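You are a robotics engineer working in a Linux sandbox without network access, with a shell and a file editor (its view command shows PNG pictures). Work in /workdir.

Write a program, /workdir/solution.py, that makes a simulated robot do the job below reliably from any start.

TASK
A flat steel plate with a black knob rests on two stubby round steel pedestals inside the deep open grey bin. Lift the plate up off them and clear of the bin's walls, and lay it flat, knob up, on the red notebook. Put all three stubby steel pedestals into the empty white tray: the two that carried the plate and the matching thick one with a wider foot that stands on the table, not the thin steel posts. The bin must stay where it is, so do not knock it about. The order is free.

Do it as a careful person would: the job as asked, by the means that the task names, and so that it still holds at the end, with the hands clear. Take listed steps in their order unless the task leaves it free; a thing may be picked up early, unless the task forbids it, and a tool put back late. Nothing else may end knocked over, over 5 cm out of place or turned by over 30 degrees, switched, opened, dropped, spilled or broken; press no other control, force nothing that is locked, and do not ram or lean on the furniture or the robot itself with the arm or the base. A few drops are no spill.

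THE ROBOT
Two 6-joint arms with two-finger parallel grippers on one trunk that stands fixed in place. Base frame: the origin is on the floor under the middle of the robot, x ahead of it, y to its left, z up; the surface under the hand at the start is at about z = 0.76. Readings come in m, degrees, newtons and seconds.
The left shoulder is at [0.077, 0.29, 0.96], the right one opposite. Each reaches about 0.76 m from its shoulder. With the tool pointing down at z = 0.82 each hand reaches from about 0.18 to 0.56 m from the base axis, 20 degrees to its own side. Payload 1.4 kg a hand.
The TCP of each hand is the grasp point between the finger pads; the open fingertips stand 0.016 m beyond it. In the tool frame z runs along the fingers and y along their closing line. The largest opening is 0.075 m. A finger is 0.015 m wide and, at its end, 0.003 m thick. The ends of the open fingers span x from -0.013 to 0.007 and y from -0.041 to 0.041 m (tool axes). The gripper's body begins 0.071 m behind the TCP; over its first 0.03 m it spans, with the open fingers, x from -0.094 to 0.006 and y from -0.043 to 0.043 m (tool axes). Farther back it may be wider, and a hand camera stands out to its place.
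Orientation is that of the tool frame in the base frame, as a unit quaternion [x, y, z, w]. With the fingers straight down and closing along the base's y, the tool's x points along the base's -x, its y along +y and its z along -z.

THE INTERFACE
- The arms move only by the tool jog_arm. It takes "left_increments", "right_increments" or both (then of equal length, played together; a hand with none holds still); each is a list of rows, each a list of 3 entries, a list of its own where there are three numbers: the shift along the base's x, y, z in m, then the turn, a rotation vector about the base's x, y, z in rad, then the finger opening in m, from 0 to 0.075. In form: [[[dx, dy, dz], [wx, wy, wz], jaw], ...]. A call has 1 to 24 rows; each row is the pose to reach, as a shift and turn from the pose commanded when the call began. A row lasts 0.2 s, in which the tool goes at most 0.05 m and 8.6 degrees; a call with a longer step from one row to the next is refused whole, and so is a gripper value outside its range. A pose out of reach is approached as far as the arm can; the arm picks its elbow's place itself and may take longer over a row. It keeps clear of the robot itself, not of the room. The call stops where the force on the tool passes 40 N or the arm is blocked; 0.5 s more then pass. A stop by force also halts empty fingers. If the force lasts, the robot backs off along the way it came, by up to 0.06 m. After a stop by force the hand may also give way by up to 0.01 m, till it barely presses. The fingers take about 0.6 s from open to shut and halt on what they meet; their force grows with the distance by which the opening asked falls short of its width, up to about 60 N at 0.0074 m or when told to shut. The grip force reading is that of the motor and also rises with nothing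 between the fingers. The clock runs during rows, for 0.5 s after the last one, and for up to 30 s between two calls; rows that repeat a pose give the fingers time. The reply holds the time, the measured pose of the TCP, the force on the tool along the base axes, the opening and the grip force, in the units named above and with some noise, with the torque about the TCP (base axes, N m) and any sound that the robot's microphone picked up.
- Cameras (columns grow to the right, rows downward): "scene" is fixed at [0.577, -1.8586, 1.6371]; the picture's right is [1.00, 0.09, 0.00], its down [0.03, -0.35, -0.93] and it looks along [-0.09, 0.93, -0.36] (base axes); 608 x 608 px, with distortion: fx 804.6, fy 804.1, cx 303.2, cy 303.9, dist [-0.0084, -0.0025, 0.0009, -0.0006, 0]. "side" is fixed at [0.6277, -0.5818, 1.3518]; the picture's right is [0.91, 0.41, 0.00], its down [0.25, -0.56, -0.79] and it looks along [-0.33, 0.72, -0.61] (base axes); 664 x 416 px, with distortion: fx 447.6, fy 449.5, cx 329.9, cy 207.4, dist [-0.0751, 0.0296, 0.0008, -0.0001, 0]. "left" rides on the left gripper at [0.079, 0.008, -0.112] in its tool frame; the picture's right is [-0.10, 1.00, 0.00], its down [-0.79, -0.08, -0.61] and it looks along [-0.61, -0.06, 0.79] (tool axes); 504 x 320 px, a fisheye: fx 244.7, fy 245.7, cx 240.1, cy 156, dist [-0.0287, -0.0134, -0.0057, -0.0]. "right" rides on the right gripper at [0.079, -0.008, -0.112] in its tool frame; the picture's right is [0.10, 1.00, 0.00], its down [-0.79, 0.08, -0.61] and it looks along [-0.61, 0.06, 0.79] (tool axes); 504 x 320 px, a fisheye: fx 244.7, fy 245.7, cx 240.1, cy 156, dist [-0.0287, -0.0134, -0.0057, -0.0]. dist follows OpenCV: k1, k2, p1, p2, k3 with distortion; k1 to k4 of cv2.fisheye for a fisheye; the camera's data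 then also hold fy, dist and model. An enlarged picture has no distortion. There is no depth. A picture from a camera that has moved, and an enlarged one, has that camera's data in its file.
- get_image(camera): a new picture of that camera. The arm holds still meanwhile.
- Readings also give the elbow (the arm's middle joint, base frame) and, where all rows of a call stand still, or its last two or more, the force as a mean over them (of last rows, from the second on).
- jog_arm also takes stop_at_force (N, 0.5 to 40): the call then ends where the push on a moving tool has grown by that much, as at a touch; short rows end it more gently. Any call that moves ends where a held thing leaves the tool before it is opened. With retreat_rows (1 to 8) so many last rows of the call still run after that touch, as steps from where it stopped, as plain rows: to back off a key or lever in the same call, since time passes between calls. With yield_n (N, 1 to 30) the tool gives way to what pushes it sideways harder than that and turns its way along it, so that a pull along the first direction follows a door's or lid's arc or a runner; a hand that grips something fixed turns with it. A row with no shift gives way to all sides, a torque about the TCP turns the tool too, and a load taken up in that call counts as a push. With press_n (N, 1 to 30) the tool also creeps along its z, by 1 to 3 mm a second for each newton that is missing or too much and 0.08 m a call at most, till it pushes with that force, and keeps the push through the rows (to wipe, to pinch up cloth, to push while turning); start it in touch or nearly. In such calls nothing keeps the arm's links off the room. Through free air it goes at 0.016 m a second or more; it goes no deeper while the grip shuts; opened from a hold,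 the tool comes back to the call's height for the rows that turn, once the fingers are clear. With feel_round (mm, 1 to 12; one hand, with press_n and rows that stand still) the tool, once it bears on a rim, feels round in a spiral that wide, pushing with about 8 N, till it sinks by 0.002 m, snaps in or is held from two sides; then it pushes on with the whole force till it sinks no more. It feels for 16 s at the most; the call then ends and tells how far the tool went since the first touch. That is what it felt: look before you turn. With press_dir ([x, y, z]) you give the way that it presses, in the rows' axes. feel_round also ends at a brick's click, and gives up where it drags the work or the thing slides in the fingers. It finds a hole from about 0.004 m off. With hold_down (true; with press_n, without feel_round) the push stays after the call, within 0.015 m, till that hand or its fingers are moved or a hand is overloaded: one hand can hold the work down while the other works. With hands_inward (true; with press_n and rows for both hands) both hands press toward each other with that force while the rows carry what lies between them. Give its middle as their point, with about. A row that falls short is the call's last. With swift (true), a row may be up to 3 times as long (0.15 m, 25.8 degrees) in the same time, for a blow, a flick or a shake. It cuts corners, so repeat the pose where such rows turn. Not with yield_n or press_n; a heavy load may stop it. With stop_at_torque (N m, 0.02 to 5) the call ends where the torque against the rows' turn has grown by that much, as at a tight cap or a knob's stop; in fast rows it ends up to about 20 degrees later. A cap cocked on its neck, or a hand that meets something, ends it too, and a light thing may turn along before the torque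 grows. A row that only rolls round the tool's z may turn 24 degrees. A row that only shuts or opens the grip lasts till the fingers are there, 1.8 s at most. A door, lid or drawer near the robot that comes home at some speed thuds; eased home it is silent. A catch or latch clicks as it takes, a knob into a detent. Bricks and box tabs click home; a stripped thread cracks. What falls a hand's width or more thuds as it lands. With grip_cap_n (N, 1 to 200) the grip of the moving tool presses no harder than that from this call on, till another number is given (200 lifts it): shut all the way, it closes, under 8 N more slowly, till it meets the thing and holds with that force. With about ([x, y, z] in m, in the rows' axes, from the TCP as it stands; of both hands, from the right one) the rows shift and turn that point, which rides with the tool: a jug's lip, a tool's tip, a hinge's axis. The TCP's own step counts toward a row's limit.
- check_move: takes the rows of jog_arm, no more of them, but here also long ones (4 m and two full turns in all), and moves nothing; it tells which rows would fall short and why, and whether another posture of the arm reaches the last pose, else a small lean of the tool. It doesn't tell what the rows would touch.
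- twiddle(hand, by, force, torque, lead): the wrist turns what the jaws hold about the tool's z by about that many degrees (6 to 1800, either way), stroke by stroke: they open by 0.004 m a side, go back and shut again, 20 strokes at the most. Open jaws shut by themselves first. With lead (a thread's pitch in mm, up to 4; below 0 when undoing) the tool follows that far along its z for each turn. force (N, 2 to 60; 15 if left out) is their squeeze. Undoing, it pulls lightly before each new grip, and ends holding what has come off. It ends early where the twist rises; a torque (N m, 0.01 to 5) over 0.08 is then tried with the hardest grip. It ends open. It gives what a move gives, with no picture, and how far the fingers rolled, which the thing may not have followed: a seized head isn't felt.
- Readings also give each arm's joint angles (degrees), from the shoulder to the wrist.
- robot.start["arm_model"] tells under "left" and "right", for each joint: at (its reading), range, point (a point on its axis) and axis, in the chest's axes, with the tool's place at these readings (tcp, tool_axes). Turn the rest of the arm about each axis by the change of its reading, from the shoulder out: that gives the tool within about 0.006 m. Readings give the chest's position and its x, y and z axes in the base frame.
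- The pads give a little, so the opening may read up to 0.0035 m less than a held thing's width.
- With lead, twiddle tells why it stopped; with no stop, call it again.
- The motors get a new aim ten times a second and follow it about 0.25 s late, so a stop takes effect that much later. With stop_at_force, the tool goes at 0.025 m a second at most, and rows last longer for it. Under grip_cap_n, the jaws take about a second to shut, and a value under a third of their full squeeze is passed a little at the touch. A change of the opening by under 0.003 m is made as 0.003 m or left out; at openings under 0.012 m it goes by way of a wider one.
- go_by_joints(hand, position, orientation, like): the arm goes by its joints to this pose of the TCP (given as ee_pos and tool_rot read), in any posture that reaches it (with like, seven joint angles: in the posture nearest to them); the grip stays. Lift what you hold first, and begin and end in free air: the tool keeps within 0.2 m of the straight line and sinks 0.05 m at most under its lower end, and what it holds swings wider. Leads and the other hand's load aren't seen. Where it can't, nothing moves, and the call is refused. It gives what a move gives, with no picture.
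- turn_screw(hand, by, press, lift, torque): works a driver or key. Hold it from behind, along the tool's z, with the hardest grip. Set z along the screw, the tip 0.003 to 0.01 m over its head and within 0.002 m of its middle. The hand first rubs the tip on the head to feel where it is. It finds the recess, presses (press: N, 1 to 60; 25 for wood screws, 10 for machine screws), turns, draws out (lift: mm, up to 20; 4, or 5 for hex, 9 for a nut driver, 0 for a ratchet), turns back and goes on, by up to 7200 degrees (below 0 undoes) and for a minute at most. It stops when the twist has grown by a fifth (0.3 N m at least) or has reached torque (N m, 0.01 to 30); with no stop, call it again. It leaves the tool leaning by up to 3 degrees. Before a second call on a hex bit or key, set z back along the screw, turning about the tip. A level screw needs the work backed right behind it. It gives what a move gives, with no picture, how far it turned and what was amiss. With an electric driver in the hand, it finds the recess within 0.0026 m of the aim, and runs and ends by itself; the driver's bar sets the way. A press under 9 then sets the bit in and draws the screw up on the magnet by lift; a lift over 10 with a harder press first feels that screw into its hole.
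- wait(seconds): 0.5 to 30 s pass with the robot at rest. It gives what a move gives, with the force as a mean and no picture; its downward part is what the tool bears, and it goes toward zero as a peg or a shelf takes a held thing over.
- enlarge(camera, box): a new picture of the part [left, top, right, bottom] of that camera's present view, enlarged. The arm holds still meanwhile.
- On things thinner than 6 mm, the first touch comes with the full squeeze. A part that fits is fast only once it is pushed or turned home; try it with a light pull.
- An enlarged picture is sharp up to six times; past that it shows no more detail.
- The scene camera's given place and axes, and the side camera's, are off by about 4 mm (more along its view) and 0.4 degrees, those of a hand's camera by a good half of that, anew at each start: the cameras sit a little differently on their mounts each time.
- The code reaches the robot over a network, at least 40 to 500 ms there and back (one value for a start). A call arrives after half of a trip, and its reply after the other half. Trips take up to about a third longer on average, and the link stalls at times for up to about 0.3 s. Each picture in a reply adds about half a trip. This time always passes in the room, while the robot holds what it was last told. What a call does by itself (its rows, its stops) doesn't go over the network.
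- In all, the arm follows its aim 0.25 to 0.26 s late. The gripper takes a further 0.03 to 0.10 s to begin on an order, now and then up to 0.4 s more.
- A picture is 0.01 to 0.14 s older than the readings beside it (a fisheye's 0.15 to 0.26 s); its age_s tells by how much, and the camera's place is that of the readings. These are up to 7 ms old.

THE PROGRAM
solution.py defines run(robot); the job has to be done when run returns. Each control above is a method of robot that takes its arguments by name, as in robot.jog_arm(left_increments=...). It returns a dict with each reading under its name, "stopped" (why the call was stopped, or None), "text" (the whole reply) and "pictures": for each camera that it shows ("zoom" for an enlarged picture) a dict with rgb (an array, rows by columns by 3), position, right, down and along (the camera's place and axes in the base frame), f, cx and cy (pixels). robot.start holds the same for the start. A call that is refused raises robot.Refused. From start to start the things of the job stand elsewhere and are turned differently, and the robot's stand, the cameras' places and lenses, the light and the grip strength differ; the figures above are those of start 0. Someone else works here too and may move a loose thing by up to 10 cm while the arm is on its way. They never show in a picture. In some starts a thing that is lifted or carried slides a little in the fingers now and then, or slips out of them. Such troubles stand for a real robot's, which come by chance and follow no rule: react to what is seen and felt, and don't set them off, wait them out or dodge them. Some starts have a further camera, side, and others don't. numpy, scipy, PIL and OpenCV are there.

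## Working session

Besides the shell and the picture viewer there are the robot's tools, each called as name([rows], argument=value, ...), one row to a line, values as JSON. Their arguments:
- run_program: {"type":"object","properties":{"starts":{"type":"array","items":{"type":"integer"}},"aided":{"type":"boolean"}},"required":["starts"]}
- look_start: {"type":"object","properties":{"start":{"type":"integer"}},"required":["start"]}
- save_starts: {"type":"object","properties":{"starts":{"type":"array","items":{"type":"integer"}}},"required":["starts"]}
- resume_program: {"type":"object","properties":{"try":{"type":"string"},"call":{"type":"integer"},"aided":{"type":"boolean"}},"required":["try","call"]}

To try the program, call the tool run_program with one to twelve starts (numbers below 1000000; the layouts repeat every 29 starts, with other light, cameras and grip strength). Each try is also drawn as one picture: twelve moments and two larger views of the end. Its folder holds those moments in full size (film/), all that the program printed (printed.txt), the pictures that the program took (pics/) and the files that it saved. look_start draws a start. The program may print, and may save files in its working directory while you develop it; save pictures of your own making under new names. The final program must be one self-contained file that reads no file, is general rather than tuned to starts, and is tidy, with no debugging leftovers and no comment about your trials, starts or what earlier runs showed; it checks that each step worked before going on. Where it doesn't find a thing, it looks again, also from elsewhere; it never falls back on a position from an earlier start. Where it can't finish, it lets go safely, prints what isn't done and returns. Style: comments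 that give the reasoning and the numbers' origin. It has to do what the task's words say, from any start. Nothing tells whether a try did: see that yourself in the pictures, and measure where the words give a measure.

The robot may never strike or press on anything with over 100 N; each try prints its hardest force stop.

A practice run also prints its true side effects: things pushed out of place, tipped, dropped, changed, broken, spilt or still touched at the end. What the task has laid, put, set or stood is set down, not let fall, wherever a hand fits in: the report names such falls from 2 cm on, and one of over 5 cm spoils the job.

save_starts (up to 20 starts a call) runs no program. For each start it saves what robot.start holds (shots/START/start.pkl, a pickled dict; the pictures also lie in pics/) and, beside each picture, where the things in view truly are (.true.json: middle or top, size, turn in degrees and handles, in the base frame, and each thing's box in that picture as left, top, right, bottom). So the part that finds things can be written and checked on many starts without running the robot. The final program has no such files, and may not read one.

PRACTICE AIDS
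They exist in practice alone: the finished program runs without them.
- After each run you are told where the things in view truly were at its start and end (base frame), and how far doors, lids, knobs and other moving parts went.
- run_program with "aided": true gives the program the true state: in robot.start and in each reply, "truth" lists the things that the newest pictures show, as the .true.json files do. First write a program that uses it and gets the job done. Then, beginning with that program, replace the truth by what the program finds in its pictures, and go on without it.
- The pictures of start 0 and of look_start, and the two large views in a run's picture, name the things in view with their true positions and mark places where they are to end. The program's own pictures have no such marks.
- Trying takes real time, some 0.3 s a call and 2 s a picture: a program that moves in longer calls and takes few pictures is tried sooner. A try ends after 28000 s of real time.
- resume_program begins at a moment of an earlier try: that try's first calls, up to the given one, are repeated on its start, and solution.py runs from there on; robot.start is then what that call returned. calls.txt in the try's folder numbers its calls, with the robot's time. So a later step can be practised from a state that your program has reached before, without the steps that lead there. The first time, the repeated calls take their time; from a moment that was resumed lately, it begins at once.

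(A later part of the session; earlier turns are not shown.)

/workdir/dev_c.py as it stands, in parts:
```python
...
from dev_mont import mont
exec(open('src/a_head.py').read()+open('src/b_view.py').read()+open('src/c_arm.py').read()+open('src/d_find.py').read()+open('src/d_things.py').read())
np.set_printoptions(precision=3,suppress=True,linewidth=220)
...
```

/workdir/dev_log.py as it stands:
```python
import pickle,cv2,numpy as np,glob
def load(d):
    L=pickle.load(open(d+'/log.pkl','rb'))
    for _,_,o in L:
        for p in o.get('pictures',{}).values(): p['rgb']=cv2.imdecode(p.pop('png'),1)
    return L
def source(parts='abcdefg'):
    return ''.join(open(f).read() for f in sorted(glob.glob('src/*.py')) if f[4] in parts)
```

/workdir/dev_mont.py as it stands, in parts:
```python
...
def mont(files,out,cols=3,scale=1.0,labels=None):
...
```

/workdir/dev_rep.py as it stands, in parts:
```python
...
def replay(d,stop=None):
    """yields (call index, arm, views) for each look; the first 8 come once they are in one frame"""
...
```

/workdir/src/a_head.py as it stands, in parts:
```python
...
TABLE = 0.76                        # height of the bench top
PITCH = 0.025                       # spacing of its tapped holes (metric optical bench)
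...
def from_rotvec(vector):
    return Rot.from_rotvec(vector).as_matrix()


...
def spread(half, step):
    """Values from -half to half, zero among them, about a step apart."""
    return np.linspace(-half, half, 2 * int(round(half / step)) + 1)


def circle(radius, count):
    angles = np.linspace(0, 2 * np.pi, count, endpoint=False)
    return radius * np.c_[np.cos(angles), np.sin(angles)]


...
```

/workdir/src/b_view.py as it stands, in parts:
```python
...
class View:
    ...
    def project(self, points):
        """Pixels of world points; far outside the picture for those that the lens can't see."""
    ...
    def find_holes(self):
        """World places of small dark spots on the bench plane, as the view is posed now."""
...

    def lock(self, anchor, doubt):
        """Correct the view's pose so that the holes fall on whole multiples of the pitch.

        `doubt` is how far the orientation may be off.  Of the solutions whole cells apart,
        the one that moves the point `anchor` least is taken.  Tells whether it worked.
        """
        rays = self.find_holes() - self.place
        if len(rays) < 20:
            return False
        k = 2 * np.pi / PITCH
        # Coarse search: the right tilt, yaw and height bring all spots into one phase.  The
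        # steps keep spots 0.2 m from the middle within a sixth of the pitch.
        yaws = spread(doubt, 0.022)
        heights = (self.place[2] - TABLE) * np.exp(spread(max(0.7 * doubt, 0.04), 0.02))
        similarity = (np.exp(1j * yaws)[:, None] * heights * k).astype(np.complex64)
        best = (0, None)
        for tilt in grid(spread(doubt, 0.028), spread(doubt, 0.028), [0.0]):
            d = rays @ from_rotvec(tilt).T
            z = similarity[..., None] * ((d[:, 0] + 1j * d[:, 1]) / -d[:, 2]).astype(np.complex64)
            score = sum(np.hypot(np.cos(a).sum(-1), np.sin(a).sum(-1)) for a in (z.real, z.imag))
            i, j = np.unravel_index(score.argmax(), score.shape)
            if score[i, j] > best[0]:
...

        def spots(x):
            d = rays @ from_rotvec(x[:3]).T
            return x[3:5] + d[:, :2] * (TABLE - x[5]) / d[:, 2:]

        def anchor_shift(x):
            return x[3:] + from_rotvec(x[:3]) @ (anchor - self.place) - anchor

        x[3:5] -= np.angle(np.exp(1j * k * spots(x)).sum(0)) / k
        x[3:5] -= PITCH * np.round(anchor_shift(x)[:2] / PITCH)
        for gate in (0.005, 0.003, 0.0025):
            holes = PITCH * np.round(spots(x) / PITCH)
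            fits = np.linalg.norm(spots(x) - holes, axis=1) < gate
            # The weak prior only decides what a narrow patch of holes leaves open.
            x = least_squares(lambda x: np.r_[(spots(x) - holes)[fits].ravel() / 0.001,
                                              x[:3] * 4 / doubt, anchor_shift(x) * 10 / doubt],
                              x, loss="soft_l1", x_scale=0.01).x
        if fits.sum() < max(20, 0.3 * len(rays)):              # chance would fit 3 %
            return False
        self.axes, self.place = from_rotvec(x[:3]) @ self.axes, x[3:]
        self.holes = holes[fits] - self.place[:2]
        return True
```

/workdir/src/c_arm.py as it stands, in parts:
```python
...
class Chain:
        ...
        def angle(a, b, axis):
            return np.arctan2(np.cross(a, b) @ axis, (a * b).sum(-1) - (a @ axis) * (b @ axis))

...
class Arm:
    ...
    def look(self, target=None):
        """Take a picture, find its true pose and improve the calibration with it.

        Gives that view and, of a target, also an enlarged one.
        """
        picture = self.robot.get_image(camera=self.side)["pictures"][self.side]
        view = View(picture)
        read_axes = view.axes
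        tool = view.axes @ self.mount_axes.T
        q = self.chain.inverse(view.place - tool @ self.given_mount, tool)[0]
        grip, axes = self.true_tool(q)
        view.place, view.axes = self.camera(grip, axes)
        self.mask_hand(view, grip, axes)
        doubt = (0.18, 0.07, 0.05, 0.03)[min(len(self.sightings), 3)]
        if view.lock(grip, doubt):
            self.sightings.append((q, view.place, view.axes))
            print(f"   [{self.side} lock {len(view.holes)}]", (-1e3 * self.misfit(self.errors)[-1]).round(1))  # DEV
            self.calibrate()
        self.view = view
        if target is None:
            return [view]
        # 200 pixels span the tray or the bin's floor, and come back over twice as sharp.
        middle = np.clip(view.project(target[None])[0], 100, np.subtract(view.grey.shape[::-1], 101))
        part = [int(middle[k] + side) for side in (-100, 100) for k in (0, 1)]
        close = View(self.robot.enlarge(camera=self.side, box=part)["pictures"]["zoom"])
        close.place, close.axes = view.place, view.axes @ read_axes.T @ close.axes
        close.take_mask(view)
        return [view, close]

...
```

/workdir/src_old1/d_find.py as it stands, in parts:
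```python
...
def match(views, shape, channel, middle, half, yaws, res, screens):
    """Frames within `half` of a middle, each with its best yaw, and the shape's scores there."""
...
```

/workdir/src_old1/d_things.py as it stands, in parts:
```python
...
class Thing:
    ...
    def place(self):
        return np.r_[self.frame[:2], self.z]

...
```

```bash
cd /workdir; grep -A12 009_start6 /tmp/b.txt; head -12 runs/009_start6/notes.txt;  grep -A12 010_start3 /tmp/b.txt; cat dev_mont.py
```

```text
runs/009_start6
   [right lock 153] [12.3 -2.9 -0.6 10.7 25.1 50.3]
   [right lock 101] [ -2.1  18.   -1.4 -18.8 -25.7  -7.4]
   [right lock 94] [-0.9 -6.9 -0.6  2.5 -0.9  3.6]
   [right lock 33] [ 6.   7.6  3.8 20.  26.6 19.5]
   cells [[-0.86, 0.96], [-0.05, -0.95], [-0.11, 0.32], [-0.54, -0.21]]
   [left lock 126] [-11.    6.1  -1.6 -40.2  20.2  -4.4]
   [left lock 148] [-5.9 -6.2  1.4 19.7  0.3  0.4]
   [left lock 70] [ -0.5 -11.6   0.1   0.4   1.   -3. ]
   [left lock 160] [ 1.9 11.6  0.5 -2.1 -1.4 -0.8]
   cells [[-0.08, -0.08], [0.06, 1.0], [0.08, 1.02], [-0.05, 0.06]]
offset scores [509. 329. 292. 254.]
runs/009_start7
   [right lock 153] [12.3 -2.9 -0.6]
   [right lock 99] [ 9.5 -1.4 -1.6]
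   [right lock 95] [-1.6  1.2  0.4]
   [right lock 47] [-1.6 -1.4 -0.2]
   [left lock 126] [-11.    6.1  -1.6]
   [left lock 148] [1.  5.4 0.9]
   [left lock 71] [0.6 0.3 0.1]
   [left lock 161] [ 0.7 -1.9  0.6]
offset scores [488. 337. 247. 212.]
   bin 0.4 [ 0.5116 -0.1614  0.    ]
   notebook 0.34 [0.4706 0.1992 1.7119]
   plate [(0.56, array([ 0.5122, -0.1674,  0.    ])), (0.22, array([ 0.5088, -0.1426,  0.016 ]))]
runs/010_start3
   [right lock 136] [-8.4  7.2 -3.4 58.6 53.8 38. ]
   [right lock 97] [-16.3  11.6  -4.6 -35.1 -21.7  -5.4]
   [right lock 111] [ 10.6 -11.6   0.3   3.    0.7   1.6]
   [right lock 53] [  9.1 -11.1  -0.5  -1.9  -2.9   0.1]
   cells [[0.06, -0.11], [0.91, -0.96], [0.01, 0.04], [0.03, 0.02]]
   [left lock 129] [ -3.8   0.7  -3.6 -58.8  20.9 -16.2]
   [left lock 168] [ 1.8 -5.6 -0.5 27.7  1.1 -0.1]
   [left lock 73] [ 5.6 12.6 -0.6 -2.4 -4.1 -1.7]
   [left lock 180] [ 6.5 11.9  0.3 -0.8 -0.1 -1. ]
   cells [[-0.1, -1.03], [0.05, -0.02], [0.08, -1.0], [-0.03, -0.94]]
offset scores [473. 344. 219. 207.]
import sys,cv2,numpy as np
def mont(files,out,cols=3,scale=1.0,labels=None):
    ims=[cv2.imread(f) if isinstance(f,str) else f for f in files]
    ims=[cv2.resize(i,None,fx=scale,fy=scale,interpolation=cv2.INTER_CUBIC if scale>1 else cv2.INTER_AREA) for i in ims]
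    h=max(i.shape[0] for i in ims); w=max(i.shape[1] for i in ims)
    rows=(len(ims)+cols-1)//cols
    M=np.zeros((rows*h,cols*w,3),np.uint8)
    for k,i in enumerate(ims):
        i=i.copy()
        if labels: cv2.putText(i,str(labels[k]),(4,16),0,0.55,(0,255,255),2)
        M[k//cols*h:k//cols*h+i.shape[0],k%cols*w:k%cols*w+i.shape[1]]=i
    cv2.imwrite(out,M)
```

```bash
cd /workdir; cat > dev_h1.py <<'E'
from dev_rep import *
from dev_mont import mont
ims=[]
for i,a,vs in replay(sys.argv[1],1):
    v=vs[0];im=v.rgb[...,::-1].copy();im=cv2.resize(im,None,fx=1.5,fy=1.5)
    for p in v.project(v.find_holes()): cv2.circle(im,tuple((p*1.5).astype(int)),2,(0,0,255),-1)
    if len(v.holes):
      for p in v.project(np.c_[v.holes+v.place[:2],np.full(len(v.holes),TABLE)]): cv2.circle(im,tuple((p*1.5).astype(int)),5,(0,255,0),1)
    ims.append(im)
mont(ims[:4],'v/h1.png',2)
E
python3 dev_h1.py runs/009_start6 > /dev/null
```

```text
(no output)
```

View /workdir/v/h1.png

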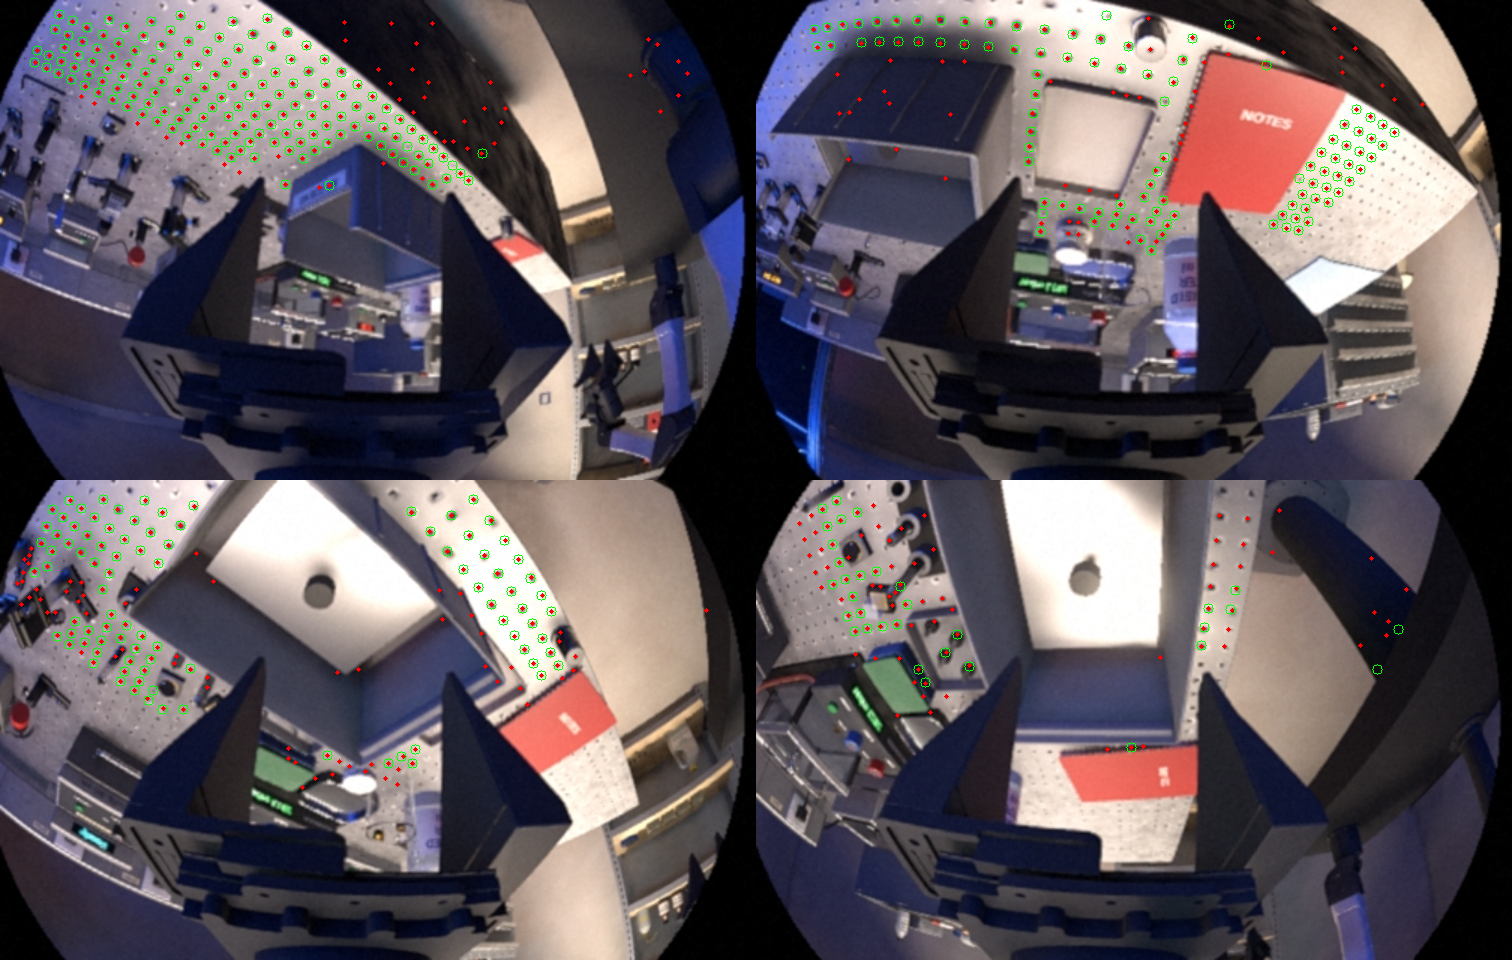

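```bash
cd /workdir; python3 - <<'E'
p='src/a_head.py';s=open(p).read()
s=s.replace('''    return np.linspace(-half, half, 2 * int(round(half / step)) + 1)
''','''    count = int(round(half / step))
    return np.arange(-count, count + 1) * half / max(count, 1)
''')
open(p,'w').write(s)
p='src/b_view.py';s=open(p).read()
s=s.replace("np.exp(spread(max(0.7 * doubt, 0.04), 0.02))","np.exp(spread(0.7 * doubt, 0.02))")
s=s.replace('''        def anchor_shift(x):
            return x[3:] + from_rotvec(x[:3]) @ (anchor - self.place) - anchor

        x[3:5] -= np.angle(np.exp(1j * k * spots(x)).sum(0)) / k
        x[3:5] -= PITCH * np.round(anchor_shift(x)[:2] / PITCH)
''','''        x[3:5] -= np.angle(np.exp(1j * k * spots(x)).sum(0)) / k
''')
s=s.replace('''                                              x[:3] * 4 / doubt, anchor_shift(x) * 10 / doubt],''','''                                              np.r_[x[:3], 3 * (x[5] - self.place[2])] * 3 / doubt],''')
s=s.replace('def lock(self, anchor, doubt):','def lock(self, doubt):')
s=s.replace('''        `doubt` is how far the orientation may be off.  Of the solutions whole cells apart,
        the one that moves the point `anchor` least is taken.  Tells whether it worked.''','''        `doubt` is how far the orientation may be off.  Of the solutions whole cells apart,
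        the nearest is taken.  Tells whether it worked.''')
open(p,'w').write(s)
p='src/c_arm.py';s=open(p).read()
s=s.replace("(0.18, 0.07, 0.05, 0.03)[min(len(self.sightings), 3)]","(0.18, 0.07, 0.04, 0.01)[min(len(self.sightings), 3)]")
s=s.replace("view.lock(grip, doubt)","view.lock(doubt)")
open(p,'w').write(s)
E
export OMP_NUM_THREADS=1 OPENBLAS_NUM_THREADS=1; (python3 dev_rep.py 0 runs/008* runs/009_start[014] runs/010_start0 > /tmp/a.txt 2>&1 &) ; python3 dev_rep.py 0 runs/009_start[5678] runs/010_start3 > /tmp/b.txt 2>&1; sleep 8; cat /tmp/a.txt /tmp/b.txt | grep -v lock; python3 - <<'E'
import re,numpy as np
rows=[]
for l in open('/tmp/a.txt').readlines()+open('/tmp/b.txt').readlines():
    if l.startswith('runs'): d=l.strip();n={'left':0,'right':0}
    m=re.match(r'\s+\[(\w+) lock (\d+)\] \[(.*)\]',l)
    if m:
        n[m[1]]+=1;v=np.array(m[3].split(),float)
        rows.append((d,m[1],n[m[1]],int(m[2]),v))
for k in (1,2,3,4):
    v=np.array([r[4] for r in rows if r[2]==k]);print(k,abs(v).max(0))
print(len(rows))
for r in rows:
    if r[2]>4 and (abs(r[4][:3]).max()>3 or abs(r[4][3:]).max()>6 or r[3]<40): print(*r)
E
```

```text
runs/008_start3
   cells [[0.04, -0.16], [-0.11, 0.07], [0.01, 0.03], [0.05, -0.97]]
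   cells [[-0.11, -0.99], [0.05, -0.03], [0.09, -0.04], [-0.03, -0.93]]
offset scores [510. 416. 266. 238.]
runs/009_start0
   cells [[-0.02, 0.99], [-0.03, 1.06], [0.01, -0.01], [0.03, -0.03]]
   cells [[-1.07, -0.03], [-0.95, 0.96], [0.05, 0.04], [-0.03, 0.04]]
offset scores [580. 484. 346. 317.]
runs/009_start1
   cells [[0.03, 1.04], [-0.04, 0.95], [1.0, 0.97], [1.0, 1.05]]
   cells [[-0.08, 0.89], [0.08, 0.98], [0.03, 0.06], [-0.03, 0.06]]
offset scores [608. 469. 351. 303.]
runs/009_start4
   cells [[-0.9, -0.06], [-1.13, -0.95], [-0.0, -0.99], [0.03, -1.0]]
   cells [[0.01, -0.05], [-0.01, 0.97], [0.01, 0.04], [-0.01, 0.04]]
offset scores [611. 395. 278. 274.]
runs/010_start0
   cells [[-0.01, 1.02], [0.01, 1.04], [-0.0, -0.01], [0.0, -0.05]]
   cells [[-1.02, -1.08], [-0.96, -0.01], [0.01, -0.95], [-0.03, -0.96]]
offset scores [464. 378. 295. 226.]
runs/009_start5
   cells [[0.09, -0.96], [-0.07, -0.0], [-0.03, -0.03], [0.01, -0.02]]
   cells [[-0.12, -1.06], [-0.93, -0.05], [0.1, 0.05], [-0.06, 0.06]]
offset scores [634. 416. 336. 301.]
runs/009_start6
   cells [[0.07, -0.02], [-0.08, -1.01], [0.01, -0.01], [0.0, 0.04]]
   cells [[-0.08, -0.09], [0.06, -0.0], [0.08, 1.02], [-0.05, 0.06]]
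offset scores [584. 410. 282. 260.]
runs/009_start7
   cells [[-0.03, 0.98], [-0.03, 0.05], [0.01, -0.01], [0.04, -0.01]]
   cells [[-0.02, -0.06], [0.01, -0.03], [0.01, 0.06], [-0.0, 0.02]]
offset scores [682. 534. 397. 389.]
runs/009_start8
   cells [[-0.86, 0.02], [-1.1, 0.96], [-0.0, -0.0], [-1.03, 0.02]]
   cells [[0.01, -0.04], [-0.0, 0.97], [1.02, 0.04], [-0.03, 1.02]]
offset scores [682. 582. 444. 438.]
runs/010_start3
   cells [[0.06, -0.09], [0.92, 0.02], [0.01, 0.04], [0.01, 0.03]]
   cells [[-0.1, -1.03], [0.05, -0.02], [0.08, -1.0], [-0.03, -0.94]]
offset scores [475. 344. 218. 208.]
1 [ 13.1  17.7   6.   90.9  64.3 106.8]
2 [16.3 18.8  5.3 35.2 30.4 10. ]
3 [12.4 12.9  2.1  6.1  7.9  6.1]
4 [12.6 12.8  2.1  4.6  3.5  3.8]
459
runs/009_start0 right 14 33 [ 0.4 -1.3 -0.   0.2  0.2 -2.7]
runs/009_start1 right 5 20 [ 0.1 -4.6  0.8 -0.1  1.4  1.5]
runs/009_start1 right 6 109 [ 0.2  3.4 -0.3 -3.6  2.  -4.5]
runs/009_start1 right 15 25 [ 1.3 -1.5  0.6  3.9  2.9 -2.8]
runs/009_start4 right 7 38 [-1.   1.5 -0.8 -3.4 -2.7  0.2]
runs/009_start4 right 10 38 [ 0.3  0.  -0.3 -1.   1.3  1. ]
runs/009_start4 right 17 31 [-0.8 -1.6  0.1  1.1  2.9  0.5]
runs/009_start4 right 21 27 [-0.3 -1.2 -0.3 -0.6  1.4 -1.2]
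runs/010_start0 right 14 25 [ 0.5 -0.9 -0.4 -0.9  1.2 -0.9]
runs/009_start5 right 14 23 [ 0.5  0.9 -1.4 -1.6  1.5  0. ]
runs/009_start6 right 7 39 [ 0.3 -0.4  0.  -1.  -1.3 -0.2]
runs/009_start6 right 11 30 [ 1.7 -2.5  0.4 -0.6  2.2 -4.6]
runs/010_start3 left 8 58 [-1.2  2.2 -1.2  6.6  1.4  2.9]
runs/010_start3 right 14 21 [-0.1 -3.3  0.9  0.2  0.8 -4.1]
```

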